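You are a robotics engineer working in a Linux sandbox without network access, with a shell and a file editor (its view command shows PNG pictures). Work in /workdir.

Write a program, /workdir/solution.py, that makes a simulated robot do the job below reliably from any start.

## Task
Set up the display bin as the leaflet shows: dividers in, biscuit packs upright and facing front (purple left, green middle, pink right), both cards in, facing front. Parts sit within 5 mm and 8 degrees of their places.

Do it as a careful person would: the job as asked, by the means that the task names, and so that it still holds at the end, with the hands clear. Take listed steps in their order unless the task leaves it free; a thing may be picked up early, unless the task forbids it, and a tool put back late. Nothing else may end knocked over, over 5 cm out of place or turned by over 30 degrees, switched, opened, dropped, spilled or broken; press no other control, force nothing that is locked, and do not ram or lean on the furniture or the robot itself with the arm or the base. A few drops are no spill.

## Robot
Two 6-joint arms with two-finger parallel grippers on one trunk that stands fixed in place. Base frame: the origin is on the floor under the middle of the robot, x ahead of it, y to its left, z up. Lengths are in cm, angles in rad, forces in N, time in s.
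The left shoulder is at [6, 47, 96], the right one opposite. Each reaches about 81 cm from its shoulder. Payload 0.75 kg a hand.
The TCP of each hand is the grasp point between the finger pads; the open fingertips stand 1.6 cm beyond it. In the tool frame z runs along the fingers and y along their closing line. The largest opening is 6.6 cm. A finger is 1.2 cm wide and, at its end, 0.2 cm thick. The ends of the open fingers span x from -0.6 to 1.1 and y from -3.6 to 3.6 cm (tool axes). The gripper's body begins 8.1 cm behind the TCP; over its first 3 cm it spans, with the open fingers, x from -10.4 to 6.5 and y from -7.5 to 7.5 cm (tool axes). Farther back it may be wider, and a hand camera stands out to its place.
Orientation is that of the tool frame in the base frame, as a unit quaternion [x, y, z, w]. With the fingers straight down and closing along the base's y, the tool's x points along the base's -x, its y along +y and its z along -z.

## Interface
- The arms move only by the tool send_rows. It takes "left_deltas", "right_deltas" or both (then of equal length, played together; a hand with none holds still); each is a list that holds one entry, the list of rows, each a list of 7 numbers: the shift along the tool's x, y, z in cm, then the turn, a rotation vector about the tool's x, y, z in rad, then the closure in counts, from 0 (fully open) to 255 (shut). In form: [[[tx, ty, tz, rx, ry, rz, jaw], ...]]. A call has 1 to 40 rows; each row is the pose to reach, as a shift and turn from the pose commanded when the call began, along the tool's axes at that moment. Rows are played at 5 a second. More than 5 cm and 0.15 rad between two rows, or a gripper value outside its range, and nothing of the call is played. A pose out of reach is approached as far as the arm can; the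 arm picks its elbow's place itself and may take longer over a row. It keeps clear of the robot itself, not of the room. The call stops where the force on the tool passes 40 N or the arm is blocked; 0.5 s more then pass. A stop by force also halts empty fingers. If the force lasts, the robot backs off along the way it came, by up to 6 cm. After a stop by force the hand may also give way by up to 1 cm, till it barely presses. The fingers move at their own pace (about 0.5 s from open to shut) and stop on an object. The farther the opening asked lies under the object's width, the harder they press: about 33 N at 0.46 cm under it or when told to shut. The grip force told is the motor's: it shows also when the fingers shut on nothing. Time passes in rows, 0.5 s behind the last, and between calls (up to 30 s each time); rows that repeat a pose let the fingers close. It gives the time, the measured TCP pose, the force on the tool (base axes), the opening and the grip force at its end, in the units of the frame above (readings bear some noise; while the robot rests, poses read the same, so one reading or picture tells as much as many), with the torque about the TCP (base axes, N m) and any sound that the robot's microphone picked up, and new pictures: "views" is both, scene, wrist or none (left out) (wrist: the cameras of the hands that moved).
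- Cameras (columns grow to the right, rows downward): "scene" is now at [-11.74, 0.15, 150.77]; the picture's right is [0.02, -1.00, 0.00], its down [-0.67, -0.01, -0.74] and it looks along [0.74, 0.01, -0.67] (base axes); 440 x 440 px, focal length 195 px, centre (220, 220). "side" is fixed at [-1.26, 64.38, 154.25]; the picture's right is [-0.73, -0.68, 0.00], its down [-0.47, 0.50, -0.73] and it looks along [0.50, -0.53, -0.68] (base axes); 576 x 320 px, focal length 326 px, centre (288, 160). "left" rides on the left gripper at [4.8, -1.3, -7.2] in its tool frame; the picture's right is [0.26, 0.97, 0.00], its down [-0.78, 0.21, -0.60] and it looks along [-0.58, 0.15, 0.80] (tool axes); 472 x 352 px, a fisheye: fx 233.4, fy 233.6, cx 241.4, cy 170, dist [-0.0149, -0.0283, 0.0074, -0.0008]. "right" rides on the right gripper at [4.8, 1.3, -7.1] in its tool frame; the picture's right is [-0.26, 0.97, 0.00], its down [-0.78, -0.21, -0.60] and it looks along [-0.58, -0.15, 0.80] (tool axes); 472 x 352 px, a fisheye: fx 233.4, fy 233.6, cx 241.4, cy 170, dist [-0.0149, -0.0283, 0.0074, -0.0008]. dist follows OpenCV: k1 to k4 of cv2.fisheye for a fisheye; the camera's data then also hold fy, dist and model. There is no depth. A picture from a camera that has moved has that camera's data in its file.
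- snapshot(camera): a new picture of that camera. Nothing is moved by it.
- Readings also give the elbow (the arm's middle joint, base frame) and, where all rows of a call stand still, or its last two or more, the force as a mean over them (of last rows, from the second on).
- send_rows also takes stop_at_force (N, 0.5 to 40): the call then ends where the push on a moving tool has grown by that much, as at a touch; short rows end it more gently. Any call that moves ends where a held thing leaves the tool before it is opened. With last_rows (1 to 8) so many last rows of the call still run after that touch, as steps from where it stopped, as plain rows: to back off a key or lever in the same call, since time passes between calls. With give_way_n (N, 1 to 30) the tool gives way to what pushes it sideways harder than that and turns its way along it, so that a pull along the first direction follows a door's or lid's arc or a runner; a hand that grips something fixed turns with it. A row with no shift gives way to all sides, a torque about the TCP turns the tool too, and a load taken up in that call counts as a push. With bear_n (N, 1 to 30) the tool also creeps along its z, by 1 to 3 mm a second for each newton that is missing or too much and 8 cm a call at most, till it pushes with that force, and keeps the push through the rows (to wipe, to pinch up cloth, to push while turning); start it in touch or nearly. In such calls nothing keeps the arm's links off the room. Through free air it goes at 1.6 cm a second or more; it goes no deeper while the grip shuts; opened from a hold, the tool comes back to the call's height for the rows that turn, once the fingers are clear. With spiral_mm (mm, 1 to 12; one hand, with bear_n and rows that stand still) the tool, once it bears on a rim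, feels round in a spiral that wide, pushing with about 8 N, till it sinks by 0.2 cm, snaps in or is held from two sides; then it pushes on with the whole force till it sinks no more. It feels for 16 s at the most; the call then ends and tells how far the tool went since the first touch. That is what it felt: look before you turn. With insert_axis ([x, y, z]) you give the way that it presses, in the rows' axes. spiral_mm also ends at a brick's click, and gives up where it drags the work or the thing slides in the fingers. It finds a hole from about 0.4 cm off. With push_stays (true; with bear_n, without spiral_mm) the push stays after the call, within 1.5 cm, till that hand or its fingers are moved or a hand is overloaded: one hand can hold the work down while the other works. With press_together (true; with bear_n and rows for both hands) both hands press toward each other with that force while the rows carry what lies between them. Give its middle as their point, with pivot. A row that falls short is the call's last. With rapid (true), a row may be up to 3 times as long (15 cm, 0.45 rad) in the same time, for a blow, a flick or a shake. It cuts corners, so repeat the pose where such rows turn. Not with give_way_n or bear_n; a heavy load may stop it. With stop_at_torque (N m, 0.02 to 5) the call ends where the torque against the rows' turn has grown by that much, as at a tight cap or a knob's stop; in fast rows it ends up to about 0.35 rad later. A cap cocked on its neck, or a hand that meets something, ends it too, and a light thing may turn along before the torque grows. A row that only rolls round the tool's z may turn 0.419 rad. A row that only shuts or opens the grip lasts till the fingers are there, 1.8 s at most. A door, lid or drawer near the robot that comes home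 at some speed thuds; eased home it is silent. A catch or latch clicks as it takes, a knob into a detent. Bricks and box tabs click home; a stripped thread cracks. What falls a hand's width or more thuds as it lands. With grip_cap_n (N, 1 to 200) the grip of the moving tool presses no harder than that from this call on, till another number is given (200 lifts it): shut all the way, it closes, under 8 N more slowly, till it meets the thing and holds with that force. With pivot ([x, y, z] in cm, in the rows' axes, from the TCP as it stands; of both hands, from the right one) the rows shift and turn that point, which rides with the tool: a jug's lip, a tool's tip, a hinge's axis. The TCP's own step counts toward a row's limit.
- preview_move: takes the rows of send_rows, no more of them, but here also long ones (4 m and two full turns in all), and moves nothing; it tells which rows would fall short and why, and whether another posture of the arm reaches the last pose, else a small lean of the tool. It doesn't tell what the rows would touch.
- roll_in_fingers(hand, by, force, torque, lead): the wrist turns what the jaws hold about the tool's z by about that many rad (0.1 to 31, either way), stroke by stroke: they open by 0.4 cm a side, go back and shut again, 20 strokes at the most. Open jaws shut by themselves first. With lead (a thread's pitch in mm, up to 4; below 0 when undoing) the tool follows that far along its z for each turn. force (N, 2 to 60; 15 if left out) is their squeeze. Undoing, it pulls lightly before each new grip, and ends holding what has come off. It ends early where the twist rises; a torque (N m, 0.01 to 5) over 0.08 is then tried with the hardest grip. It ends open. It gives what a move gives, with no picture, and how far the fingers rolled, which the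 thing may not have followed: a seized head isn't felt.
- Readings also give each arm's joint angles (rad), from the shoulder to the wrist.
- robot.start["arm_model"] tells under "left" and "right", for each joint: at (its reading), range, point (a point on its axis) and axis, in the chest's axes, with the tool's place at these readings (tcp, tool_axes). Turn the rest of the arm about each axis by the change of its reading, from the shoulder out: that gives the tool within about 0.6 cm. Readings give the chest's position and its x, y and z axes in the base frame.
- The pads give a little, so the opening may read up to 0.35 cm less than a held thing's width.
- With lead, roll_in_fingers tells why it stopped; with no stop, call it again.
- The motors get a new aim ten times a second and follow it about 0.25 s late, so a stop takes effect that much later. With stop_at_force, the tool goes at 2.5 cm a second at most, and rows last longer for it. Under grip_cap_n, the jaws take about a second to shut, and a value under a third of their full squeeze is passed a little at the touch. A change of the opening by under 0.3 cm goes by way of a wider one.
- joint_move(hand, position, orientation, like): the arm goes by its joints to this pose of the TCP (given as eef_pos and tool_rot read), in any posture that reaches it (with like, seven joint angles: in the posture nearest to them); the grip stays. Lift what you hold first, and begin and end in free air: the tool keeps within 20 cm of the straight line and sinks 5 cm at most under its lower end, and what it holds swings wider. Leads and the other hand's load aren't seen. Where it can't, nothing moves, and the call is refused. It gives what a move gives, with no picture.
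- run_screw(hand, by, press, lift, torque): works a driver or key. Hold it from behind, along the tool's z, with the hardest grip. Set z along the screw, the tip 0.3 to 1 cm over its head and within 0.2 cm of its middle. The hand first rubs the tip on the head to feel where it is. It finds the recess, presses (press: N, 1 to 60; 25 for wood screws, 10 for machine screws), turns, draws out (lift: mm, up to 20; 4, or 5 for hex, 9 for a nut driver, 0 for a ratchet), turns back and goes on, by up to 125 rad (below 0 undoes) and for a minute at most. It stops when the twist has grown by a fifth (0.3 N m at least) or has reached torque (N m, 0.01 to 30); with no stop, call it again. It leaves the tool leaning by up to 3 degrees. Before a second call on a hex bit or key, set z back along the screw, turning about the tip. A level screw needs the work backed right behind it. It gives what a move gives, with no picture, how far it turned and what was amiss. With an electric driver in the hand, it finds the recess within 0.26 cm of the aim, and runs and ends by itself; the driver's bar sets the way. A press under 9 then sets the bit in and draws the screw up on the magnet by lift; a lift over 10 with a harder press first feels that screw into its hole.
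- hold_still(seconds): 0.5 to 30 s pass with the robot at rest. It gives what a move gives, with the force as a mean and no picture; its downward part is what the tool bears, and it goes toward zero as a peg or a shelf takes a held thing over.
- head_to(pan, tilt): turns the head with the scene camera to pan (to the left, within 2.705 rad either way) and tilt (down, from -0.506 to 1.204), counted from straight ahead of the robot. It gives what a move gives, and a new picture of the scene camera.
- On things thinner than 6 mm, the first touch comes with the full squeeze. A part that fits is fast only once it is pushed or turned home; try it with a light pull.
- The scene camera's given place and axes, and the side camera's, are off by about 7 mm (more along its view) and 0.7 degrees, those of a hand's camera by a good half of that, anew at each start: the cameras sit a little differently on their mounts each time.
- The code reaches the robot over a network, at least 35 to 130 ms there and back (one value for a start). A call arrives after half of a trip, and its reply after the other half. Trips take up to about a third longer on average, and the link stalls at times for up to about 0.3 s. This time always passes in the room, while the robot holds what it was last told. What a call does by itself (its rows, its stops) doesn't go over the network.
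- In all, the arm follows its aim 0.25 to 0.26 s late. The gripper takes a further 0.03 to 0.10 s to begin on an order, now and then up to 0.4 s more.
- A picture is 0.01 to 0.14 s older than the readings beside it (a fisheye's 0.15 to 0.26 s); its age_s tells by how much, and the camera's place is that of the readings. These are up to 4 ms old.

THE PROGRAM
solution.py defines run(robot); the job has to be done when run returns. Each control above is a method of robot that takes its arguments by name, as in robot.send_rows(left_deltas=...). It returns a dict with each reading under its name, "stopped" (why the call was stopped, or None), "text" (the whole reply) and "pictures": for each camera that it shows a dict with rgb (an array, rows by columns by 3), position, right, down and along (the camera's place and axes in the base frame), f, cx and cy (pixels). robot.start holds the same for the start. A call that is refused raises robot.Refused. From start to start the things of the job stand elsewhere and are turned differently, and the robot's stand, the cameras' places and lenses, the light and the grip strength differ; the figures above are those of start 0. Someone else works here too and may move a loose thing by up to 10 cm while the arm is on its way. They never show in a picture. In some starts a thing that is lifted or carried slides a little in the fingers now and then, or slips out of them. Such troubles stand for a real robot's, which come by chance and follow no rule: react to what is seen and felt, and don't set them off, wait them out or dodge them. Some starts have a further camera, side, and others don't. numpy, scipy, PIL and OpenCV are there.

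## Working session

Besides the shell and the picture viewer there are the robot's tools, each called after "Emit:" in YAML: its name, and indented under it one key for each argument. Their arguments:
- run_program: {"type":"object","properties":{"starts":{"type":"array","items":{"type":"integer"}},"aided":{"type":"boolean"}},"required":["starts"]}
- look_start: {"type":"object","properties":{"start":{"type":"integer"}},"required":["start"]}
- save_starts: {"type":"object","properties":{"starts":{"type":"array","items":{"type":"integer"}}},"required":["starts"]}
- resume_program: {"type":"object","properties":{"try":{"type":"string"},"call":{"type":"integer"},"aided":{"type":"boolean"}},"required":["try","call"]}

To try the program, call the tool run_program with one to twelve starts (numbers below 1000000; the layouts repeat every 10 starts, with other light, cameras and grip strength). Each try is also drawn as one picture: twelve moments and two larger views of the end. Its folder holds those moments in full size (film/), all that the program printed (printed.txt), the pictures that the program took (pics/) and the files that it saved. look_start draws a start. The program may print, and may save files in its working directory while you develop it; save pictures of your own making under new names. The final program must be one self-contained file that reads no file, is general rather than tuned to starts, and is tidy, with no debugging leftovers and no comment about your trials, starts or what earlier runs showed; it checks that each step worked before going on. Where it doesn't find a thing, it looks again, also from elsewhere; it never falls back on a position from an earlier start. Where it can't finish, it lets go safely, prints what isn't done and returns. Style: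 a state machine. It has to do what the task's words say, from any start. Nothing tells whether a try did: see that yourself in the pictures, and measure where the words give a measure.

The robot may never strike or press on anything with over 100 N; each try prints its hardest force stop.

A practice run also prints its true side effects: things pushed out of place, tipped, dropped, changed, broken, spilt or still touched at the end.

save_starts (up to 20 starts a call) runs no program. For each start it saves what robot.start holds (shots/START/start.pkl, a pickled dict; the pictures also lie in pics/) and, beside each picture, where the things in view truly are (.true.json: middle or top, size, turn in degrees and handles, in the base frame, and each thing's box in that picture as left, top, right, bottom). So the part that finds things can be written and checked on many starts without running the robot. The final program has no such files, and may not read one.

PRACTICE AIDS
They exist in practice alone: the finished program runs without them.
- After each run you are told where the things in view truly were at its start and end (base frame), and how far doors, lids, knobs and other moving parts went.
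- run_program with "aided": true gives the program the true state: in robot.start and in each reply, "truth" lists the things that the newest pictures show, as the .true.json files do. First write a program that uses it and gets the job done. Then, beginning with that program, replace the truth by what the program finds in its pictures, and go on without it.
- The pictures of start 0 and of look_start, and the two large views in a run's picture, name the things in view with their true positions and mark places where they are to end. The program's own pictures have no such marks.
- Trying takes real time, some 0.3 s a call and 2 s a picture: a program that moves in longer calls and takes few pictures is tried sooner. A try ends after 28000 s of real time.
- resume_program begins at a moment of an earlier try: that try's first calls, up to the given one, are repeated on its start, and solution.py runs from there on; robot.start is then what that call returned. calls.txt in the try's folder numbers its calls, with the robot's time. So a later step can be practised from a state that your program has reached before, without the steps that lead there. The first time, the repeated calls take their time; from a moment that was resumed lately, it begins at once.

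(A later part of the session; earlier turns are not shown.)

```bash
cd /workdir; cat src/a_geom.py src/b_arm.py
```

```text
"""Sets up the biscuit display bin: dividers, fifteen packs, price ticket and header card.

Lengths are in cm. Poses are 4x4 matrices in the base frame. A part's own frame has x along
its length, y toward its top edge and z out of its face.
"""
import itertools
from collections import Counter

import cv2
import numpy as np
from scipy.spatial import ConvexHull
from scipy.spatial.transform import Rotation


class Trouble(Exception):
    """A step did not work out."""


# ---------------------------------------------------------------- frames


def rot(vector):
    return cv2.Rodrigues(np.asarray(vector, float))[0]


def rotvec(R):
    return Rotation.from_matrix(R).as_rotvec()


def frame(R=None, p=None):
    M = np.eye(4)
    if R is not None:
        M[:3, :3] = R
    if p is not None:
        M[:3, 3] = p
    return M


def shift(x=0.0, y=0.0, z=0.0):
    return frame(p=(x, y, z))


def turn(axis, degrees):
    return frame(rot(np.eye(3)["xyz".index(axis)] * np.radians(degrees)))


def flat(x, y, z, degrees):
    return shift(x, y, z) @ turn("z", degrees)


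def raised(pose, cm):
    return shift(z=cm) @ pose


def inv(M):
    return frame(M[:3, :3].T, -M[:3, :3].T @ M[:3, 3])


def carry(M, points):
    return np.asarray(points, float) @ M[:3, :3].T + M[:3, 3]


def from_six(v):
    return frame(rot(v[3:6]), v[:3])


def to_six(M):
    return np.r_[M[:3, 3], rotvec(M[:3, :3])]


def blend(A, B, part):
    return A @ from_six(to_six(inv(A) @ B) * part)


def apart(A, B):
    """Distance in cm and angle in degrees between two poses."""
    step = to_six(inv(A) @ B)
    return np.linalg.norm(step[:3]), np.degrees(np.linalg.norm(step[3:]))


def unit(v):
    v = np.asarray(v, float)
    return v / (np.linalg.norm(v, axis=-1, keepdims=True) + 1e-12)


def heading(M):
    """Turn of a frame's x axis about the vertical, in degrees."""
    return float(np.degrees(np.arctan2(M[1, 0], M[0, 0])))


def wrap(degrees):
    return (degrees + 180.0) % 360.0 - 180.0


def spread(cm, degrees):
    """Six standard deviations from those of the shifts and those of the turns."""
    return np.r_[np.broadcast_to(cm, 3), np.radians(np.broadcast_to(degrees, 3))]


def grid(*axes):
    return np.array(list(itertools.product(*axes)), float)


def skin(low, high, spacing):
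    """Points all over the faces of a box."""
    points = grid(*(np.linspace(a, b, int((b - a) / spacing) + 2) for a, b in zip(low, high)))
    return points[(np.isclose(points, low) | np.isclose(points, high)).any(1)]


class Solids:
    """A set of convex solids, each the points with normal . point <= offset for eight planes."""

    def __init__(self, normals=None, offsets=None):
        self.normals = np.zeros((0, 8, 3)) if normals is None else np.asarray(normals, float)
        self.offsets = np.zeros((0, 8)) if offsets is None else np.asarray(offsets, float)

    @staticmethod
    def box(low, high, bevels=()):
        """A box, with up to two more planes given as (normal, point)."""
        planes = [(n, high) for n in np.eye(3)] + [(-n, low) for n in np.eye(3)] + [(unit(n), p) for n, p in bevels]
        planes += planes[:8 - len(planes)]
        return Solids([[n for n, _ in planes]], [[np.dot(n, p) for n, p in planes]])

    def __add__(self, other):
        return Solids(np.concatenate([self.normals, other.normals]), np.concatenate([self.offsets, other.offsets]))

    def at(self, pose):
        normals = self.normals @ pose[:3, :3].T
        return Solids(normals, self.offsets + normals @ pose[:3, 3])

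    def heights(self, points):
        return (points @ self.normals.reshape(-1, 3).T).reshape(len(points), -1, 8) - self.offsets

    def clearance(self, points):
        """The least distance of the points from the solids; below zero inside one."""
        return self.heights(points).max(2).min() if len(self.offsets) else np.inf

    def hide(self, points, eye):
        """Which of the points cannot be seen from the eye."""
        if not len(self.offsets) or not len(points):
            return np.zeros(len(points), bool)
        near = self.heights(points) + 0.04
        slope = self.heights(eye[None]) + 0.04 - near
        crossing = -near / np.where(np.abs(slope) < 1e-9, 1e-9, slope)
        enter = np.where(slope < -1e-9, crossing, 0).max(2).clip(0)
        leave = np.where(slope >= -1e-9, crossing, 1).min(2).clip(None, 1)
        return (enter < leave).any(1)


# ---------------------------------------------------------------- arms

UPPER_ARM, FOREARM, HAND, CRANK = 30.594, 30.0, 19.97, np.arctan(0.2)
LOWEST = np.array([-2.9, -1.2, 0.45, -2.7, 0.3, -2.95])
HIGHEST = np.array([2.9, 1.195, 2.7, 2.7, 2.1, 2.95])
WIDEST = 6.6
# How far the true arm may differ from its readings: joint zeros, joint sag, foot, hand, hand's tilt.
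ERROR_SIZES = np.r_[np.radians([1.2, 0.5, 0.5, 3.0, 3.0, 3.0]), np.radians([0.3, 0.2, 0.15, 0.15]),
                    spread(0.4, 0.25), spread(0.1, 0.15), np.radians([0.3, 0.3, 0.3])]


def finger_hulls(width):
    """Corner points of the convex pieces of both fingers, in the tool frame."""
    tip = [(-0.15, 0, 1.65), (0.8, 0, 1.65), (0.8, 0.27, 1.65), (-0.15, 0.27, 1.65), (1.65, 1.95, -2.5),
           (1.65, 0.4, -2.5), (-3.0, 0.72, -6.1), (-3.0, 2.6, -6.1), (1.0, 0.72, -6.1), (1.0, 2.6, -6.1)]
    root = [(1.6, 0.4, -2.4), (1.6, 2.0, -2.4), (2.3, 0.45, -3.7), (2.3, 2.2, -3.7), (2.45, 0.5, -4.7),
            (2.45, 2.4, -4.7), (1.5, 0.5, -7.0), (1.5, 3.0, -7.0), (-2.9, 0.7, -7.0), (-2.9, 3.0, -7.0)]
    return [(np.array(piece) + [0, width / 2, 0]) * [1, side, 1] for side in (1, -1) for piece in (tip, root)]


def finger_skin(spacing):
    """Points along the edges of a shut finger on the +y side."""
    corners = [[(-0.15, 0, 1.65), (-3.0, 0.72, -6.1)], [(-0.15, 0.27, 1.65), (-3.0, 2.6, -6.1)],
               [(0.8, 0, 1.65), (1.65, 0.4, -2.5), (2.45, 0.5, -4.7)],
               [(0.8, 0.27, 1.65), (1.65, 1.95, -2.5), (2.45, 2.4, -4.7)]]
    return np.concatenate([np.linspace(a, b, int(abs(a[2] - b[2]) / spacing) + 1)
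                           for line in corners for a, b in zip(line, line[1:])])


def fingers(opening, finger=finger_skin(0.5)):
    return np.r_[finger + [0, opening / 2, 0], (finger + [0, opening / 2, 0]) * [1, -1, 1]]


FINGER_BODY = Solids.box([-3.0, 0, -7.0], [2.45, 3.0, 1.65],
                         [([-7.75, 0, 2.85], [-0.15, 0, 1.65]), ([0, 4.15, 1.68], [0, 0.27, 1.65])])
# The rail, the bracket, the motor and the camera of a hand, and the forearm.
HAND_BOXES = (([-3.4, -7.5, -11.5], [3.2, 7.5, -6.8]), ([-10.6, -2.8, -15], [0, 2.8, -8]),
              ([-4, -4.5, -22], [4.5, 4.5, -8]), ([3, -3, -10], [6.5, 3, -6.2]))
FOREARM_BOX = ([-3.5, -4.5, -3], [3.5, 4.5, 33])
HAND_SKIN = np.concatenate([skin(*box, 3.5) for box in HAND_BOXES])
HAND_BODY = sum((Solids.box(*box) for box in HAND_BOXES), Solids())
FOREARM_SKIN = skin(*FOREARM_BOX, 4.6)


class Arm:
    """One arm: its kinematics, what is known of its errors, and its moves."""

    def __init__(self, robot, side):
        self.robot, self.side = robot, side
        self.sign = 1.0 if side == "left" else -1.0
        start = robot.start
        self.shoulder = np.add(start["arm_model"][side]["point"][1], np.round(start["chest position"], 1))
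        self.error = np.zeros(len(ERROR_SIZES))
        self.aim, self.lost, self.held = None, True, None
        self.way = np.zeros(6)
        self.opening = WIDEST
        self.note(start)
        self.goal = self.q
        picture = start["pictures"][side]
        axes = Rotation.from_matrix(np.stack([picture[key] for key in ("right", "down", "along")], 1))
        self.lens = Lens(picture)
        self.mount = inv(self.read_pose(self.q)) @ frame(axes.as_matrix(), picture["position"])

    def note(self, reply):
        R = Rotation.from_quat(reply[self.side + "_tool_rot"]).as_matrix()
        self.q = self.solve(frame(R, reply[self.side + "_eef_pos"]))
        self.width = reply[self.side + "_width"]
        if self.held:
            self.held.pose = self.pose @ self.held.grasp

    def links(self, q):
        """The frames of the turned shoulder, the forearm at the elbow, the wrist and the tool."""
        swung = frame(rot([0, 0, q[0]]), self.shoulder)
        elbow = swung @ frame(rot([0, q[1], 0])) @ frame(rot([0, q[2], 0]), [6.0, 0, 30.0])
        wrist = elbow @ frame(rot([0, 0, q[3]]), [0, 0, FOREARM]) @ frame(rot([0, q[4], 0]))
        return swung, elbow, wrist, wrist @ frame(rot([0, 0, q[5]]), [0, 0, HAND])

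    def read_pose(self, q):
        return self.links(q)[3]

    def solve(self, pose):
        """The joint angles at which the motors read this pose."""
        x, y, z = pose[:3, 3] - HAND * pose[:3, 2] - self.shoulder
        bend = np.arccos(np.clip((x * x + y * y + z * z - UPPER_ARM ** 2 - FOREARM ** 2)
                                 / (2 * UPPER_ARM * FOREARM), -1, 1))
        swing = np.arctan2(y, x)
        lean = np.arctan2(np.hypot(x, y), z) - np.arctan2(FOREARM * np.sin(bend), UPPER_ARM + FOREARM * np.cos(bend))
        M = (rot([0, 0, swing]) @ rot([0, lean + bend, 0])).T @ pose[:3, :3]
        return np.array([swing, lean - CRANK, bend + CRANK, np.arctan2(M[1, 2], M[0, 2]),
                         np.arccos(np.clip(M[2, 2], -1, 1)), np.arctan2(M[2, 1], -M[2, 0])])

    def loads(self, q):
        """Gravity's share on the shoulder, the elbow and the two first wrist joints."""
        swung, elbow, wrist, _ = self.links(q)
        hand = np.cross(wrist[:3, 2], [0, 0, -1.0])
        out = swung[:3, 0]
        shoulder = 0.02 * (elbow[:3, 3] - self.shoulder) @ out + 0.42 * elbow[:3, 2] @ out + 0.09 * hand @ swung[:3, 1]
        return np.array([shoulder, hand @ swung[:3, 1], hand @ elbow[:3, 2], hand @ wrist[:3, 1]])

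    def true_pose(self, q, error=None):
        e = (self.error if error is None else error) * ERROR_SIZES
        sag = np.r_[0, e[6:10] * (self.loads(q) - [0.8, 0.4, 0, 0.4]), 0]
        swung, _, _, tool = self.links(q + e[:6] + sag)
        foot = frame(p=self.shoulder)
        pose = foot @ from_six(e[10:16]) @ inv(foot) @ tool @ from_six(e[16:22])
        return frame(rot(swung[:3, :3] @ e[22:25]) @ pose[:3, :3], pose[:3, 3])

    @property
    def pose(self):
        return self.true_pose(self.q)

    def skin(self, q):
        """Points on the forearm, the hand and what it holds."""
        parts = [HAND_SKIN, fingers(self.width)]
        if self.held:
            parts.append(carry(self.held.grasp, self.held.skin))
        return np.r_[carry(self.true_pose(q), np.concatenate(parts)), carry(self.links(q)[1], FOREARM_SKIN)]

    def body(self):
        """The solids of the forearm and the hand as they stand."""
        finger = FINGER_BODY.at(shift(y=self.width / 2))
        hand = HAND_BODY + finger + finger.at(np.diag([1.0, -1, 1, 1]))
        return hand.at(self.pose) + Solids.box(*FOREARM_BOX).at(self.links(self.q)[1])

    def joints_for(self, pose, slack=0.0):
        """Joint angles that truly bring the tool to the pose, or None where it is out of reach."""
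        zeros = self.error[:6] * ERROR_SIZES[:6]
        aim = pose
        for _ in range(3):
            q = self.solve(aim) - zeros
            if (q < LOWEST - slack - 0.15).any() or (q > HIGHEST + slack + 0.15).any():
                return None
            miss = pose @ inv(self.true_pose(q))
            aim = miss @ aim
        q = self.solve(aim) - zeros
        inside = (q > LOWEST - slack).all() and (q < HIGHEST + slack).all()
        return q if inside else None

    def reserve(self, pose):
        """About how many cm the pose lies inside the arm's reach; below zero outside it."""
        q = self.solve(pose) - self.error[:6] * ERROR_SIZES[:6]
        wrist = np.linalg.norm(pose[:3, 3] - HAND * pose[:3, 2] - self.shoulder)
        return min(59.8 - wrist, 30 * (HIGHEST - q).min(), 30 * np.delete(q - LOWEST, 2).min())

    def over(self, pose, cm):
        """The pose raised, and drawn toward the shoulder as far as the arm's reach asks for."""
        pose = raised(pose, cm)
        return shift(*unit((self.shoulder - pose[:3, 3]) * [1, 1, 0]) * np.clip(-self.reserve(pose), 0, 2.5)) @ pose

    def command(self, q, way):
        """The pose to ask for so that the joints, moving the given ways, come to rest at q."""
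        load = self.loads(q)
        sag = np.array([0, 1 + 25 * load[0], 5.4 + 3.6 * load[1], 9.5 * load[2], 1 + 4.6 * load[3], 0])
        friction = np.array([1.7, 2.8 + 13.7 * load[0], 7.2 + 2.1 * load[1], 2.3, 3.0, 3.3])
        asked = q + (way * friction - sag) / 1000
        asked[1] = min(asked[1], 1.215)
        asked[2] = max(asked[2], 0.3)
        return self.read_pose(asked)

    def sync(self):
        """Makes the commanded pose known again; the hand has to be in free air."""
        aim = self.command(self.q, np.zeros(6))
        quaternion = Rotation.from_matrix(aim[:3, :3]).as_quat()
        self.note(self.robot.joint_move(hand=self.side, position=aim[:3, 3].tolist(), orientation=quaternion.tolist()))
        self.aim, self.goal, self.way, self.lost = aim, self.q, np.zeros(6), False

    def send(self, aims, **options):
        """Plays commanded poses as rows. Returns whether all were played."""
        poses = []
        for aim in aims:
            last = poses[-1] if poses else self.aim
            cm, degrees = apart(last, aim)
            count = int(max(cm / 4.6, degrees / 8.0)) + 1
            poses += [blend(last, aim, (i + 1) / count) for i in range(count)]
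        jaw = 255 * (1 - self.opening / WIDEST)
        while poses:
            rows = [to_six(inv(self.aim) @ pose) for pose in poses[:40]]
            count = next((i for i, row in enumerate(rows) if np.linalg.norm(row[3:]) > 2.0), len(rows))
            rows = [[*map(float, row), float(jaw)] for row in rows[:count]]
            reply = self.robot.send_rows(**{self.side + "_deltas": [rows]}, **options)
            self.note(reply)
            self.aim, poses = poses[count - 1], poses[count:]
            if reply["stopped"] or "out of reach" in reply["text"]:
                self.aim, self.goal, self.way = self.command(self.q, np.zeros(6)), self.q, np.zeros(6)
                self.lost = True
                return False
        return True

    def follow(self, path, **options):
        """Moves through a list of joint angles, making up for the joints' sag and friction."""
        aims = []
        for q in path:
            self.way = np.clip(self.way + (q - self.goal) / 0.002, -1, 1)
            self.goal = q
            aims.append(self.command(q, self.way))
        return self.send(aims, **options)

    def joint_path(self, q, start=None):
        start = self.goal if start is None else start
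        count = int(np.max(np.abs(q - start) * [16, 16, 12, 9, 9, 8])) + 2
        parts = np.arange(1, count + 1) / count
        return [start + (q - start) * part for part in 0.5 * parts + 0.25 * (1 - np.cos(np.pi * parts))]

    def line_path(self, pose, step, start=None):
        start = self.true_pose(self.goal) if start is None else start
        cm, degrees = apart(start, pose)
        count = int(max(cm / step, degrees / (2.5 * step))) + 1
        path = [self.joints_for(blend(start, pose, (i + 1) / count), 0.04) for i in range(count)]
        if any(q is None for q in path):
            raise Trouble(f"the {self.side} hand cannot reach along its way")
        return path

    def line(self, pose, step=1.5):
        if not self.follow(self.line_path(pose, step)):
            raise Trouble(f"the {self.side} hand was stopped")

    def haul(self, pose):
        """Goes to the pose against a steady drag, asking for as much more as the hand has lagged."""
        start = self.pose
        for part in [*np.linspace(0, 1, int(apart(start, pose)[0] / 1.5) + 2)[1:], 1]:
            lag = np.clip((self.true_pose(self.goal) - self.pose)[:3, 3], -1.5, 1.5)
            self.line(shift(*lag) @ blend(start, pose, part), 0.5)

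    def miss(self, pose, points):
        """How far points that ride with the tool are from where they would be with the tool at the pose."""
        return np.linalg.norm(carry(self.pose, points) - carry(pose, points), axis=1).max()

    def settle(self, pose, tolerance, points=((0, 0, 1.0),), tries=5):
        """Corrects the hand's place by its readings."""
        q, extra = self.joints_for(pose, 0.04), np.zeros(6)
        for _ in range(tries):
            if q is None or self.miss(pose, points) < tolerance:
                break
            left = q - self.q
            extra = np.where(extra * left > 0, extra, 0) + 0.35 * left
            self.goal, self.way = q, np.clip(left / 0.002, -1, 1)
            self.send([self.command(q + extra, self.way)])
        return self.miss(pose, points)

    def grip(self, opening, force=None):
        self.opening = opening
        self.send([self.aim], **({} if force is None else {"grip_cap_n": force}))
        return self.width
```

```bash
cd /workdir; cat src/c_vision.py src/e_world.py
```

```text
# ---------------------------------------------------------------- pictures

# Each kind of edge is a fall, from inside to outside, of one of these mixes of red, green and blue.
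KINDS = {
    "dark": lambda r, g, b: -np.sqrt(np.maximum(np.maximum(r, g), b)) / 4,
    "light": lambda r, g, b: np.sqrt((r + g + b) / 3) / 4,
    "grey": lambda r, g, b: 3 * (b - r) / (r + g + b),
    "white": lambda r, g, b: np.sqrt(np.minimum(np.minimum(r, g), b)) / 7,
    "purple": lambda r, g, b: 2.5 * (b - g) / (r + g + b),
    "green": lambda r, g, b: 2.5 * (g - r) / (r + g + b),
    "pink": lambda r, g, b: 3.5 * (b - g) / (r + g + b),
    "yellow": lambda r, g, b: 4 * (g - b - 1.2 * np.maximum(0, r - g)) / cv2.blur(r + g + b, (25, 25)),
    "red": lambda r, g, b: 3 * (r - 2 * g + b) / cv2.blur(r + g + b, (25, 25)),
}


def sample(image, uv):
    """Values of an image at any array of pixel positions."""
    points = np.asarray(uv, np.float32).reshape(-1, 2)
    padded = np.resize(points, (len(points) // 250 + 1, 250, 2))
    values = cv2.remap(image, padded, None, cv2.INTER_LINEAR, borderMode=cv2.BORDER_REPLICATE)
    return values.reshape(-1, *image.shape[2:])[:len(points)].reshape(*np.shape(uv)[:-1], *image.shape[2:])


class Edges:
    """Points on a thing's edges, with the edge's direction, the way inward and the edge's kind."""

    def __init__(self, points=(), along=(), inward=(), kinds=()):
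        self.points, self.along, self.inward = (np.reshape(a, (-1, 3)).astype(float) for a in (points, along, inward))
        self.kinds = np.asarray(kinds, "U8")

    @staticmethod
    def line(a, b, count, inward, kind):
        a, b = np.asarray(a, float), np.asarray(b, float)
        points = a + (b - a) * ((np.arange(count) + 0.5) / count)[:, None]
        return Edges(points, [unit(b - a)] * count, [unit(inward)] * count, [kind] * count)

    @staticmethod
    def join(parts):
        return Edges(*(np.concatenate(field) for field in zip(*(part.fields() for part in [Edges(), *parts]))))

    def fields(self):
        return self.points, self.along, self.inward, self.kinds

    def __getitem__(self, keep):
        return Edges(*(field[keep] for field in self.fields()))

    def at(self, pose):
        R = pose[:3, :3]
        return Edges(carry(pose, self.points), self.along @ R.T, self.inward @ R.T, self.kinds)


class Lens:
    """The fisheye of a hand's camera."""

    def __init__(self, picture):
        self.focal = np.array([picture["f"], picture["fy"]])
        self.centre = np.array([picture["cx"], picture["cy"]])
        self.bend = np.r_[picture["dist"][::-1], 1.0]
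        self.frame = np.zeros(np.shape(picture["rgb"])[:2], np.uint8)
        cv2.circle(self.frame, tuple(int(c) for c in self.centre), 230, 1, -1)
        self.frame[:3] = self.frame[-3:] = self.frame[:, :3] = self.frame[:, -3:] = 0

    def project(self, points):
        """Pixels of points given in the camera's frame."""
        radius = np.hypot(points[..., 0], points[..., 1]) + 1e-9
        angle = np.minimum(np.arctan2(radius, points[..., 2]), 1.5)
        scale = angle * np.polyval(self.bend, angle * angle) / radius
        return self.centre + self.focal * points[..., :2] * scale[..., None]

    def rays(self, uv):
        xy = (uv - self.centre) / self.focal
        bent = np.linalg.norm(xy, axis=-1) + 1e-9
        angle = np.minimum(bent, 1.3)
        for _ in range(8):
            angle = np.minimum(bent / np.polyval(self.bend, angle * angle), 1.5)
        return np.concatenate([xy * (np.sin(angle) / bent)[..., None], np.cos(angle)[..., None]], -1)

    def free(self, mount, width):
        """The part of the picture that the hand itself does not cover."""
        to_camera, covered = inv(mount), np.zeros_like(self.frame)
        for piece in finger_hulls(width):
            for face in carry(to_camera, piece)[ConvexHull(piece).simplices]:
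                rim = np.linspace(face, np.roll(face, 1, 0), 6).transpose(1, 0, 2)[::-1].reshape(-1, 3)
                cv2.fillPoly(covered, [self.project(rim).round().astype(np.int32)], 1)
        rail = self.project(carry(to_camera, np.linspace([-3.2, -14, -6.3], [-3.2, 14, -6.3], 20)))
        cv2.fillPoly(covered, [np.r_[rail, rail[::-1] + [0, 400]].round().astype(np.int32)], 1)
        return (self.frame > cv2.dilate(covered, np.ones((5, 5), np.uint8))).astype(np.float32)


class View:
    """A picture of a hand's camera, with the arm's state when it was taken."""

    def __init__(self, arm, picture):
        self.arm, self.lens, self.q, self.width = arm, arm.lens, arm.q, arm.width
        self.rgb = cv2.GaussianBlur(np.asarray(picture["rgb"], np.float32), (0, 0), 0.8) + 6
        self.maps = {}
        self.refresh()

    def refresh(self):
        """Takes over the arm's newest calibration."""
        self.pose = self.arm.true_pose(self.q) @ self.arm.mount
        self.free = self.lens.free(self.arm.mount, self.width)

    @property
    def eye(self):
        return self.pose[:3, 3]

    def map(self, kind):
        if kind not in self.maps:
            self.maps[kind] = KINDS[kind](*cv2.split(self.rgb))
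        return self.maps[kind]

    def pixels(self, points):
        return self.lens.project(carry(inv(self.pose), points))

    def match(self, edges, reach, free):
        """Seeks edges (in the camera's frame) across their direction, up to reach pixels away.

        Returns the normal of the plane of sight through each edge found, a weight for it,
        and which edges lie in the free part of the picture.
        """
        uv = self.lens.project(edges.points)
        tangent = unit(self.lens.project(edges.points + 0.01 * edges.along) - uv)
        normal = tangent[:, ::-1] * [-1, 1]
        inside = ((self.lens.project(edges.points + 0.01 * edges.inward) - uv) * normal).sum(1)
        normal *= np.where(inside > 0, -1, 1)[:, None]
        steps = np.arange(-reach - 1, reach + 1.01, 0.5)
        across = uv[:, None] + steps[:, None] * normal[:, None]
        probes = across[:, :, None] + np.array([-1.5, 0, 1.5])[:, None] * tangent[:, None, None]
        profile = np.zeros(across.shape[:2])
        for kind in set(edges.kinds):
            profile[edges.kinds == kind] = sample(self.map(kind), probes[edges.kinds == kind]).mean(2)
        fall, steps = profile[:, :-4] - profile[:, 4:], steps[2:-2]
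        peak = (fall[:, 1:-1] >= fall[:, :-2]) & (fall[:, 1:-1] > fall[:, 2:]) & (sample(free, across[:, 3:-3]) > 0.99)
        merit = np.where(peak, fall[:, 1:-1] * np.exp(-(steps[1:-1] / reach) ** 2), -1)
        row, best = np.arange(len(uv)), merit.argmax(1)
        a, b, c = (fall[row, best + i] for i in range(3))
        offset = steps[best + 1] + 0.5 * np.clip(0.5 * (a - c) / np.minimum(a - 2 * b + c, -1e-9), -1, 1)
        found = uv + offset[:, None] * normal
        seen = sample(free, uv) > 0.99
        planes = unit(np.cross(self.lens.rays(found - tangent), self.lens.rays(found + tangent)))
        return planes, np.clip(b / 0.25, 0, 1) * (merit[row, best] > 0.03) * seen, seen


class Fit:
    """Fits the edges of a shape to pictures.

    shape(eye, view) gives the edges that show from the eye, in the thing's frame. The pose
    starts from, and is held by the deviations sigma (along the thing's own axes) near, the guess.
    screens holds, for each view, the solids that may hide edges.
    """

    def __init__(self, shape, views, guess, sigma, reaches=(8, 5, 3, 2.5), screens=(), own=False):
        self.pose = guess
        prior = np.diag(1 / np.asarray(sigma) ** 2)
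        for reach in reaches:
            sights = [self.sight(shape, view, reach, solids, own) for view, solids in itertools.zip_longest(views, screens)]
            points, eyes, planes, weights = (np.concatenate(field) for field in zip(*sights))
            scale = max(0.5, reach / 3.5)
            for _ in range(3):
                R, lines = self.pose[:3, :3], carry(self.pose, points) - eyes
                normals = planes * (views[0].lens.focal[0] / np.linalg.norm(lines, axis=1))[:, None]
                misses = (lines * normals).sum(1)
                J = np.c_[normals @ R, np.cross(points, normals @ R)]
                W = weights / (1 + (misses / scale) ** 2) ** 2 / (2 * scale) ** 2
                self.information, self.slope = J.T @ (J * W[:, None]), J.T @ (W * misses)
                pull = prior @ to_six(inv(guess) @ self.pose)
                step = -np.linalg.solve(self.information + prior, self.slope + pull)
                self.slope = self.slope + self.information @ step
                self.pose = self.pose @ from_six(step)
        self.count = len(points)
        self.hits = float((np.minimum(2 * weights, 1) * (np.abs(misses) < max(1.2, 0.4 * reaches[-1]))).sum())
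        self.score = self.hits / max(self.count, 1)
        self.sigma = np.sqrt(np.diag(np.linalg.inv(self.information + prior)))

    def sight(self, shape, view, reach, screens, own):
        camera = view.arm.mount if own else view.pose
        edges = shape(carry(inv(self.pose), camera[:3, 3]), view)
        if screens is not None:
            edges = edges[~screens.hide(carry(self.pose, edges.points), camera[:3, 3])]
        free = view.lens.frame.astype(np.float32) if own else view.free
        planes, weights, seen = view.match(edges.at(inv(camera) @ self.pose), reach, free)
        return edges.points[seen], np.tile(camera[:3, 3], (seen.sum(), 1)), planes[seen] @ camera[:3, :3].T, weights[seen]


def sharpness(edges, eye, sigma):
    """How well these edges, seen from the eye (both in the thing's frame), pin down a pose that is known to sigma."""
    lines = edges.points - eye
    normals = unit(np.cross(lines, edges.along)) * (100 / np.linalg.norm(lines, axis=1))[:, None]
    J = np.c_[normals, np.cross(edges.points, normals)] * sigma
    return np.linalg.slogdet(np.eye(6) + J.T @ J)[1] / 2


def seek(shape, views, guess, moves, width, screens=None):
    """The three best of many moves of a guess, judged by the contrast this far to both sides of the shape's edges."""
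    scores = np.zeros(len(moves))
    for view in views:
        edges = shape(carry(inv(guess), view.eye), view)
        if screens is not None:
            edges = edges[~screens.hide(carry(guess, edges.points), view.eye)]
        to_camera = (inv(view.pose) @ guess @ moves).astype(np.float32)
        for kind in set(edges.kinds):
            some = edges[edges.kinds == kind]
            sides = np.array([some.points + width * some.inward, some.points - width * some.inward], np.float32)
            uv = view.lens.project(sides[:, None] @ to_camera[:, :3, :3].transpose(0, 2, 1) + to_camera[:, None, :3, 3])
            inside, outside = sample(view.map(kind), uv)
            scores += (np.clip(inside - outside, -0.1, 0.4) * sample(view.free, uv).min(0)).sum(1)
    return guess @ moves[np.argsort(-scores)[:3]]


def slides(cm, step, degrees):
    """Shifts along x and y, and turns about z, that cover a range."""
    count, turns = round(cm / step), round(degrees / (6 * step))
    shifts = np.tile(np.eye(4), ((2 * count + 1) ** 2, 1, 1))
    shifts[:, :2, 3] = grid(*[np.arange(-count, count + 1) * step] * 2)
    return np.concatenate([shifts @ turn("z", 6 * step * i) for i in range(-turns, turns + 1)])


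def plan_view(view, height, low, high, scale):
    """The picture laid onto a level plane; rows run along x and columns along y.

    Returns the colours, where they are known, and the place of every pixel.
    """
    x, y = np.meshgrid(*(np.arange(a, b, 1 / scale) for a, b in zip(low, high)), indexing="ij")
    points = np.stack([x, y, np.full_like(x, height)], -1)
    uv = view.pixels(points).astype(np.float32)
    steep = unit(view.eye - points)[..., 2] > 0.4
    known = (cv2.remap(view.free, uv, None, cv2.INTER_LINEAR) > 0.99) & steep
    return cv2.remap(view.rgb, uv, None, cv2.INTER_LINEAR), known, points


# ---------------------------------------------------------------- what is known


class Thing:
    """Something of the job. While a hand holds it, grasp is its pose in the tool frame."""

    def __init__(self, kind, pose):
        self.kind, self.pose, self.grasp = kind, pose, None
        self.rest = 1.03 if kind in FLAVOURS else 0.0
        self.credit = self.setbacks = 0

    @property
    def shape(self):
        return SHAPES[self.kind]

    @property
    def skin(self):
        return skin(*BOXES[self.kind], 2.0)

    @property
    def width(self):
        """The thing's size along the closing line of the hand that holds it."""
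        return 2 * BOXES[self.kind][1][np.abs(self.grasp[1, :3]).argmax()]

    @property
    def solids(self):
        return SOLIDS[self.kind].at(self.pose)


class Calibration:
    """A Kalman filter over both arms' errors, the table's height and the things that lie still on it."""

    def __init__(self, arms, table):
        self.arms, self.marks = arms, []
        self.fixed = len(arms) * len(ERROR_SIZES) + 1
        self.mean = np.r_[np.zeros(self.fixed - 1), table]
        self.cov = np.eye(self.fixed)

    @property
    def table(self):
        return self.mean[self.fixed - 1]

    def terms(self, arm):
        first = self.arms.index(arm) * len(ERROR_SIZES)
        return slice(first, first + len(ERROR_SIZES))

    def place(self, thing):
        first = self.fixed + 3 * self.marks.index(thing)
        return slice(first, first + 3)

    def grow(self, mean, sigma):
        self.mean = np.r_[self.mean, mean]
        self.cov = np.pad(self.cov, (0, len(mean))) + np.diag(np.r_[np.zeros(len(self.cov)), sigma] ** 2)

    def shrink(self, part):
        self.mean = np.delete(self.mean, part)
        self.cov = np.delete(np.delete(self.cov, part, 0), part, 1)

    def release(self, *things):
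        """Forgets that things lie still (all of them if none is named)."""
        for thing in things or list(self.marks):
            if thing in self.marks:
                self.shrink(self.place(thing))
                self.marks.remove(thing)

    def effects(self, view):
        """The shift and turn of the view's camera for each error of its arm."""
        arm = view.arm
        poses = [arm.true_pose(view.q, arm.error + step) @ arm.mount
                 for step in np.r_[[0 * arm.error], 0.01 * np.eye(len(arm.error))]]
        return np.array([np.r_[(P - poses[0])[:3, 3], rotvec(P[:3, :3] @ poses[0][:3, :3].T)] for P in poses[1:]]).T / 0.01

    def doubt(self, view):
        """How far off the camera's height over the table and its tilt may be, in cm and in degrees."""
        J = np.zeros((6, len(self.mean)))
        J[:, self.terms(view.arm)], J[2, self.fixed - 1] = self.effects(view), -1
        sigma = np.sqrt(np.diag(J @ self.cov @ J.T))
        return sigma[2] + 0.1, np.degrees(sigma[3:5].max()) + 0.2

    def fuse(self, view, sightings):
        """Takes in (thing, fit) pairs of one view. Returns the things that do rest flat on the table."""
        arm, effects, to_camera = view.arm, self.effects(view), inv(view.pose)
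        for thing, fit in sightings:
            if thing not in self.marks:
                self.marks.append(thing)
                self.grow([*fit.pose[:2, 3], heading(fit.pose)], [20, 20, 60])
        self.grow(np.zeros(6), spread(0.05, 0.1))

        def camera(mean):
            pose = arm.true_pose(view.q, mean[self.terms(arm)]) @ arm.mount
            return frame(rot(mean[-3:]) @ pose[:3, :3], pose[:3, 3] + mean[-6:-3])

        def resting(thing, mean):
            x, y, degrees = mean[self.place(thing)]
            return flat(x, y, mean[self.fixed - 1] + thing.rest, degrees)

        def update(thing, seen, noise):
            mean = self.mean
            for _ in range(3):
                eye, pose = camera(mean), resting(thing, mean)
                lever = np.eye(6)
                lever[:3, 3:] = np.cross(np.eye(3), pose[:3, 3] - eye[:3, 3]).T
                J = np.zeros((6, len(mean)))
                J[:, self.terms(arm)], J[:, -6:], J[2, self.fixed - 1] = lever @ effects, lever, -1
                J[[0, 1, 5], self.place(thing)] = -np.diag([1, 1, np.radians(1)])
                J = np.kron(np.eye(2), pose[:3, :3].T) @ J
                miss = to_six(inv(pose) @ eye @ seen) - J @ (mean - self.mean)
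                weight = np.linalg.inv(J @ self.cov @ J.T + noise)
                gain = self.cov @ J.T @ weight
                mean = self.mean - gain @ miss
            if miss @ weight @ miss > 25:
                return False
            self.mean, self.cov = mean, self.cov - gain @ J @ self.cov
            self.cov = (self.cov + self.cov.T) / 2
            return True

        agreed = []
        for thing, fit in sorted(sightings, key=lambda pair: -pair[1].hits):
            noise = np.linalg.inv(fit.information + np.diag(spread(5.0, 20.0) ** -2))
            seen = to_camera @ fit.pose @ from_six(-noise @ fit.slope)
            noise = noise + np.diag(spread(0.04, 0.2 if thing.kind == "bin" else 0.8) ** 2)
            if not update(thing, seen, noise):
                part = self.place(thing)
                self.cov[part, part] += np.diag([20.0, 20.0, 60.0]) ** 2
                if not update(thing, seen, noise):
                    thing.pose = fit.pose
                    continue
            agreed.append(thing)
        view.pose = camera(self.mean)
        self.shrink(slice(-6, None))
        for thing, _ in sightings:
            if thing not in agreed:
                self.release(thing)
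        for thing in self.marks:
            thing.pose = resting(thing, self.mean)
        for each in self.arms:
            each.error = self.mean[self.terms(each)]
        return agreed


def calibrate_mount(arm, views):
    """Finds where the camera truly sits on the hand from the fingers in its pictures."""
    to_camera = inv(arm.mount)
    fit = Fit(lambda eye, view: finger_edges(view.width).at(to_camera), views, arm.mount, spread(0.4, 0.4),
              (30, 25, 20, 14, 10, 6, 4, 3, 3), own=True)
    if fit.score > 0.5:
        arm.mount = arm.mount @ inv(fit.pose) @ arm.mount
    return fit.score > 0.5
```

```bash
cd /workdir; cat src/d_shapes.py
```

```text
# ---------------------------------------------------------------- shapes

FLAVOURS = {"purple": (0.43, 0.27, 0.68), "green": (0.33, 0.62, 0.27), "pink": (0.93, 0.43, 0.63)}
PACK = np.array([3.8, 2.9, 1.05])
BISCUITS = ((-0.25, -1.28, 0.97), (1.38, -0.88, 1.11))
# Half sizes of the flat parts, and the kind of edge that they make.
PLATES = {"ticket": ([4.25, 2.5, 0.15], "white"), "divider": ([8.9, 3.1, 0.15], "yellow"),
          "header": ([8.0, 3.75, 0.15], "red")}
BEVEL = np.array([0.07, 0.06, 0.03])
# The bin and the rack have x toward their back, y to the left and z up from the table.
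UPRIGHT = frame(np.array([[0, 0, -1], [-1, 0, 0], [0, 1, 0]]))
RACK = np.array([6.1, 6.0, 2.0])
STOCK = ("ticket", "divider", "divider", "header")
PITCH, RIB, EAVE, RIDGE, RIB_END, SLOT, WALL = 3.2, 0.43, 2.655, 3.48, 12.71, 4.265, 6.7
FLOOR, SEAT = np.array([9.42, 13.18, 0.2]), 0.4


def finger_edges(width):
    parts = []
    for side in (1, -1):
        at = lambda x, out, z: [x, side * (width / 2 + out + 0.02), z]
        parts += [Edges.line(at(-0.24, 0, 1.35), at(-2.536, 0.636, -5), 16, [1, 0, 0], "dark"),
                  Edges.line(at(0.61, 0, 1.62), at(0.01, 0, 1.63), 5, [0, 0, -1], "dark"),
                  Edges.line(at(0.76, 0.256, 1.62), at(1.62, 1.94, -2.5), 14, [-1, -0.3 * side, 0], "dark")]
    return Edges.join(parts)


def pillow(x, y):
    """Half the thickness of a pack."""
    return (PACK[2] * np.clip(1 - np.abs(x / 3.6) ** 2.2, 0, 1) ** 1.25
            * np.clip(1 - np.abs(y / 2.9) ** 8.6, 0, 1) ** 5.8)


def pack_print():
    """The edges of the print on a pack's face, with the face's normal at each."""
    parts = [Edges.line([2.82 * s, -2, 0], [2.82 * s, 2, 0], 8, [-s, 0, 0], "white") for s in (1, -1)]
    parts.append(Edges.line([-2.3, 1.55, 0], [0, 1.55, 0], 4, [0, -1, 0], "white"))
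    for (x, y, radius), (first, last) in zip(BISCUITS, ((85, 310), (-105, 140))):
        angles = np.radians(np.linspace(first, last, 10))
        out = np.c_[np.cos(angles), np.sin(angles), 0 * angles]
        parts.append(Edges([x, y, 0] + radius * out, np.cross([0, 0, 1], out), out, ["white"] * 10))
    edges = Edges.join(parts)
    x, y, _ = edges.points.T
    edges.points[:, 2] = pillow(x, y)
    normals = unit(np.c_[pillow(x - 0.1, y) - pillow(x + 0.1, y), pillow(x, y - 0.1) - pillow(x, y + 0.1), 0 * x + 0.2])
    for direction in (edges.along, edges.inward):
        direction[:, 2] = -(direction[:, :2] * normals[:, :2]).sum(1) / normals[:, 2]
    return edges, normals


PRINT, PRINT_NORMALS = pack_print()


def print_shape(eye, view=None):
    return PRINT[(unit(eye - PRINT.points) * PRINT_NORMALS).sum(1) > 0.4]


def pack_shape(flavour):
    def shape(eye, view=None):
        parts = [print_shape(eye)]
        for s in (1, -1):
            if abs(eye[2]) > 0.65 * (3.75 - s * eye[0]):
                parts.append(Edges.line([3.75 * s, -2.6, 0], [3.75 * s, 2.6, 0], 8, [-s, 0, 0], flavour))
            if abs(eye[2]) > 0.9 * (2.87 - s * eye[1]):
                for end in (1, -1):
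                    parts.append(Edges.line([3.0 * end, 2.87 * s, 0], [3.6 * end, 2.87 * s, 0], 2, [0, -s, 0], flavour))
        return Edges.join(parts)
    return shape


def outline(low, high, eye, kind, spacing=0.8):
    """The edges of a box that stand against what is behind it."""
    low, high, parts = np.asarray(low, float), np.asarray(high, float), []
    for axis in range(3):
        j, k = (axis + 1) % 3, (axis + 2) % 3
        for sj, sk in itertools.product((1, -1), repeat=2):
            a = low.copy()
            a[j], a[k] = (high if sj > 0 else low)[j], (high if sk > 0 else low)[k]
            b = a.copy()
            b[axis] = high[axis]
            count = int((high[axis] - low[axis]) / spacing)
            if count and (sj * (eye[j] - a[j]) > 0) != (sk * (eye[k] - a[k]) > 0):
                parts.append(Edges.line(a, b, count, -sj * np.eye(3)[j] - sk * np.eye(3)[k], kind))
    return Edges.join(parts)


def plate_shape(kind):
    half, edge = np.subtract(PLATES[kind][0], BEVEL), PLATES[kind][1]
    return lambda eye, view=None: outline(np.negative(half), half, eye, edge, 0.5)


def ticket_shape(eye, view=None):
    """The yellow price box and the red band on the ticket's face, or its outline where the face does not show."""
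    if unit(eye)[2] < 0.3:
        return plate_shape("ticket")(eye)
    parts = []
    for left, bottom, right, top, kind in ((0.74, -2.03, 3.83, 0.32, "yellow"), (-3.97, 1.44, 3.97, 2.27, "red")):
        corners = np.array([[left, bottom, 0.15], [right, bottom, 0.15], [right, top, 0.15], [left, top, 0.15]])
        for a, b in zip(corners, np.roll(corners, -1, 0)):
            parts.append(Edges.line(a, b, int(np.linalg.norm(b - a) / 0.4), np.cross([0, 0, 1], b - a), kind))
    return Edges.join(parts)


def rack_shape(eye, view=None):
    return outline(-RACK * [1, 1, 0], RACK, eye, "dark", 0.4)


def groove(index):
    """The pose, in the rack's frame, of the plate that stands in this groove."""
    return shift(3.0 * index - 4.5, 0, 0.5) @ UPRIGHT @ shift(y=PLATES[STOCK[index]][0][1])


def group_shape(members):
    """The shape of several things, given as (kind, pose), that may hide each other."""
    solids = [(RIBS if kind == "bin" else SOLIDS[kind]).at(pose) for kind, pose in members]
    others = [sum(solids[:i] + solids[i + 1:], Solids()) for i in range(len(members))]

    def shape(eye, view=None):
        parts = [SHAPES[kind](carry(inv(pose), eye)).at(pose) for kind, pose in members]
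        return Edges.join([edges[~screens.hide(edges.points, eye)] for edges, screens in zip(parts, others)])
    return shape


def bin_model():
    """All edges of the bin's ribs and floor, the side of its rib that each is on, and its role."""
    parts, sides, roles = [], [], []

    def add(role, side, *line):
        parts.append(Edges.line(*line))
        sides.extend([side] * line[2])
        roles.extend([role] * line[2])

    for x, s in itertools.product((np.arange(6) - 2.5) * PITCH, (1, -1)):
        face, down = x + s * RIB, np.array([s * RIB, 0, EAVE - RIDGE])
        for a, b in ((0.4 - RIB_END, -SLOT - 0.7), (0.7 - SLOT, SLOT - 0.7), (SLOT + 0.7, RIB_END - 0.4)):
            add("ridge", s, [x, a, RIDGE], [x, b, RIDGE], 4, down, "light")
            add("roof", s, [face, a, EAVE], [face, b, EAVE], 4, -down, "light")
        for y, t in itertools.product((SLOT, -SLOT), (1, -1)):
            add("roof", s, [face, y + 0.19 * t, EAVE], [x, y + 0.4 * t, RIDGE], 2, [0, t, 0], "light")
            add("face", s, [face, y + 0.15 * t, 1.0], [face, y + 0.15 * t, 2.5], 2, [0, t, 0], "light")
        for t in (1, -1):
            add("roof", s, [face, t * RIB_END, EAVE], [x, t * RIB_END, RIDGE], 2, [0, -t, 0], "grey")
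            add("face", s, [face, t * RIB_END, 0.6], [face, t * RIB_END, EAVE], 3, [0, -t, 0], "grey")
    x, y, z = FLOOR
    for s in (1, -1):
        add("floor", 0, [0.5 - x, s * y, z], [x - 0.5, s * y, z], 14, [0, -s, 0], "grey")
        for t in (1, -1):
            add("floor", 0, [s * x, t * (y - 0.5), z], [s * x, t * 5.5, z], 6, [-s, 0, 0], "grey")
    return Edges.join(parts), np.array(sides), np.array(roles)


BIN_EDGES, BIN_SIDES, BIN_ROLES = bin_model()
RIBS = sum((Solids.box([x - RIB, -RIB_END, 0], [x + RIB, RIB_END, RIDGE],
                       [([s * (RIDGE - EAVE), 0, RIB], [x, 0, RIDGE]) for s in (1, -1)])
            for x in (np.arange(6) - 2.5) * PITCH), Solids())


def bin_shape(eye, view=None):
    points = BIN_EDGES.points
    sight = unit(eye - points)
    roof = lambda s: (sight[:, 0] * s * (RIDGE - EAVE) + sight[:, 2] * RIB) / np.hypot(RIDGE - EAVE, RIB)
    shows = np.select([BIN_ROLES == "ridge", BIN_ROLES == "roof", BIN_ROLES == "face"],
                      [(roof(BIN_SIDES) > 0.25) & (roof(-BIN_SIDES) < 0), roof(BIN_SIDES) > 0.25,
                       sight[:, 0] * BIN_SIDES > 0.2], True)
    behind = points - sight * ((points[:, 2] - FLOOR[2]) / sight[:, 2])[:, None]
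    against_table = (np.abs(behind[:, 1]) > FLOOR[1] + 0.15) & (sight[:, 1] * points[:, 1] < 0)
    shows &= (BIN_EDGES.kinds != "grey") | (BIN_ROLES == "floor") | against_table
    edges = BIN_EDGES[shows]
    return edges[~RIBS.hide(edges.points, eye)]


# The leaflet's frame lies at the middle of its foot; it leans back.
LEAFLET, LEAFLET_UP = 21.0, np.array([0.5, 0, 0.866])
LEAFLET_EDGES = Edges.join([Edges.line([0, -LEAFLET, 0], [0, LEAFLET, 0], 40, LEAFLET_UP, "white"),
                            *(Edges.line([0, y, 0], [0, y, 0] + 14 * LEAFLET_UP, 14, [0, -y, 0], "white")
                              for y in (LEAFLET, -LEAFLET))])

SHAPES = {"leaflet": lambda eye, view=None: LEAFLET_EDGES, "bin": bin_shape, "rack": rack_shape, **{kind: pack_shape(kind) for kind in FLAVOURS},
          "ticket": ticket_shape, "divider": plate_shape("divider"), "header": plate_shape("header")}
BOXES = {"bin": ([-10.6, -13.3, 0], [10.8, 13.3, 7.5]), "rack": (-RACK * [1, 1, 0], RACK),
         **{kind: (-PACK, PACK) for kind in FLAVOURS},
         **{kind: (np.negative(half), half) for kind, (half, _) in PLATES.items()}}
SOLIDS = {**{kind: Solids.box(*box) for kind, box in BOXES.items()},
          "bin": Solids.box(*BOXES["bin"], [([-0.33, 0, 1], [0, 0, 7.0])]),
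          "leaflet": Solids.box([-0.7, -LEAFLET - 1, 0], [25, LEAFLET + 1, 32], [(np.cross(LEAFLET_UP, [0, 1, 0]), [-0.7, 0, 0])])}


class Place:
    """A place in the bin: what goes there, its pose in the bin's frame, and the gates on the way down.

    A gate is a height over the seat at which the part is lined up before it enters something narrow.
    """

    def __init__(self, kind, name, x, y, foot, rims, degrees=0):
        self.kind, self.name, self.gates = kind, name, [rim + 0.6 - foot for rim in rims]
        self.approach = max(self.gates[0] + 1.5, 9 - foot)
        self.seat = flat(x, y, foot + BOXES[kind][1][1], degrees) @ UPRIGHT


# In the leaflet's order; each column is filled from the back.
PLACES = [Place("divider", "left divider", 0, SLOT, SEAT, (WALL, RIDGE), -90),
          Place("divider", "right divider", 0, -SLOT, SEAT, (WALL, RIDGE), -90),
          *(Place(flavour, f"{flavour} pack {row + 1}", (row - 2) * PITCH, (1 - column) * 2 * SLOT, SEAT, (WALL,))
            for column, flavour in enumerate(FLAVOURS) for row in range(4, -1, -1)),
          Place("ticket", "price ticket", -9.85, 0, 0.6, (3.4,)),
          Place("header", "header card", 10.18, 0, 5.0, (7.3,))]


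# ---------------------------------------------------------------- finding things on the table

TABLE_LOW, TABLE_HIGH = np.array([14.0, -66.0]), np.array([92.0, 66.0])


def pack_paper(x, y):
    """How white a pack's face is, from 0 to 1."""
    white = ((np.abs(x) < 2.82) & (np.abs(y) < 2.75)).astype(np.float32)
    white[(np.abs(x + 1.16) < 1.29) & (np.abs(y - 1.91) < 0.36)] = 0.25
    white[(np.abs(x + 0.5) < 1.85) & (np.abs(y - 0.86) < 0.41)] = 0.7
    for cx, cy, radius in BISCUITS:
        white[np.hypot(x - cx, y - cy) < radius] = 0.15
    return white


def peaks(score, radius, least):
    """Indices of the local maxima above a least value, best first."""
    top = (score >= cv2.dilate(score, np.ones((2 * radius + 1,) * 2, np.uint8))) & (score > least)
    return sorted(map(tuple, np.argwhere(top)), key=lambda index: -score[index])


def flavour_at(view, pose):
    """The flavour whose colour the end bands of a pack at this pose have, or None."""
    bands = grid([-3.2, 3.2], np.linspace(-2.3, 2.3, 8), [0.1])
    paper = np.array([[-2.1, -0.9, 0], [-2.0, -1.6, 0], [-1.6, -2.0, 0], [1.0, 1.6, 0], [2.2, 0.9, 0], [0.7, 1.9, 0]])
    paper[:, 2] = pillow(paper[:, 0], paper[:, 1])
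    white = np.median(sample(view.rgb, view.pixels(carry(pose, paper))), 0)
    colours = sample(view.rgb, view.pixels(carry(pose, bands))) / white
    chroma = colours - colours.mean(1, keepdims=True)
    for name, colour in FLAVOURS.items():
        tint = unit(np.subtract(colour, np.mean(colour)))
        if np.mean((unit(chroma) @ tint > 0.92) & (chroma @ tint > 0.1)) > 0.35:
            return name
    return None


def spot_packs(view, height):
    """Rough poses of what looks like a pack lying face up with its middle at this height."""
    rgb, known, points = plan_view(view, height + 0.6, TABLE_LOW, TABLE_HIGH, 3)
    image = np.sqrt(rgb.min(2))
    x, y = np.meshgrid(*[np.arange(-15, 16) / 3] * 2, indexing="ij")
    angles, scores = np.arange(0, 360, 15), []
    for c, s in zip(np.cos(np.radians(angles)), np.sin(np.radians(angles))):
        along, up = c * x + s * y, c * y - s * x
        window = ((np.abs(along) < 4.0) & (np.abs(up) < 3.6)).astype(np.float32)
        window /= window.sum()
        pattern = cv2.GaussianBlur(pack_paper(along, up), (0, 0), 0.9)
        pattern -= (pattern * window).sum()
        level = cv2.filter2D(image, -1, window)
        contrast = np.sqrt(np.maximum(cv2.filter2D(image * image, -1, window) - level * level, 0) + 0.3)
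        score = cv2.filter2D(image, -1, pattern * window / np.sqrt((pattern ** 2 * window).sum())) / contrast
        scores.append(score * (cv2.filter2D(known.astype(np.float32), -1, window) > 0.85))
    spots = []
    for index in peaks(np.max(scores, 0), 6, 0.56):
        around = np.array([score[index] for score in scores])
        best = [i for i in np.argsort(-around) if around[i] >= max(around[i - 1], np.roll(around, -1)[i])]
        spots += [flat(*points[index][:2], height, angles[i]) for i in best[:2]]
    return spots


def spot_bin(view, table):
    """Rough poses of grey patches as large as the bin."""
    rgb, known, points = plan_view(view, table + 2, TABLE_LOW, TABLE_HIGH, 1)
    grey = np.where(known, np.where(np.abs(KINDS["grey"](*cv2.split(rgb + 1))) < 0.3, 1, -1), 0).astype(np.float32)
    x, y = np.meshgrid(*[np.arange(-20, 21.0)] * 2, indexing="ij")
    angles, scores = np.arange(-42, 43, 6), []
    for c, s in zip(np.cos(np.radians(angles)), np.sin(np.radians(angles))):
        outside = np.maximum(np.abs(c * x + s * y) - FLOOR[0], np.abs(c * y - s * x) - FLOOR[1])
        pattern = np.select([outside < 0, outside < 3.5], [1.0, -1.3])
        scores.append(cv2.filter2D(grey, -1, (pattern / np.abs(pattern).sum()).astype(np.float32)))
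    return [flat(*points[index][:2], table, angles[np.argmax([s[index] for s in scores])])
            for index in peaks(np.max(scores, 0), 6, 0.45)]


def spot_rack(view, table):
    """Rough places of yellow patches as large as the dividers."""
    rgb, known, points = plan_view(view, table + 5.5, TABLE_LOW, TABLE_HIGH, 2)
    yellow = ((KINDS["yellow"](*cv2.split(rgb / (rgb.sum(2, keepdims=True) + 1) + 1e-4)) > 0.6) & known).astype(np.uint8)
    count, labels, stats, _ = cv2.connectedComponentsWithStats(cv2.morphologyEx(yellow, cv2.MORPH_OPEN, np.ones((3, 3))))
    spots = []
    for label in np.argsort(-stats[1:, cv2.CC_STAT_AREA])[:2] + 1:
        patch = points[labels == label]
        if len(patch) > 120:
            x, y = np.linalg.eigh(np.cov(patch[:, :2].T))[1][:, 0]
            spots.append(flat(*patch.mean(0)[:2], table, np.degrees(np.arctan(y / x))))
    return spots
```

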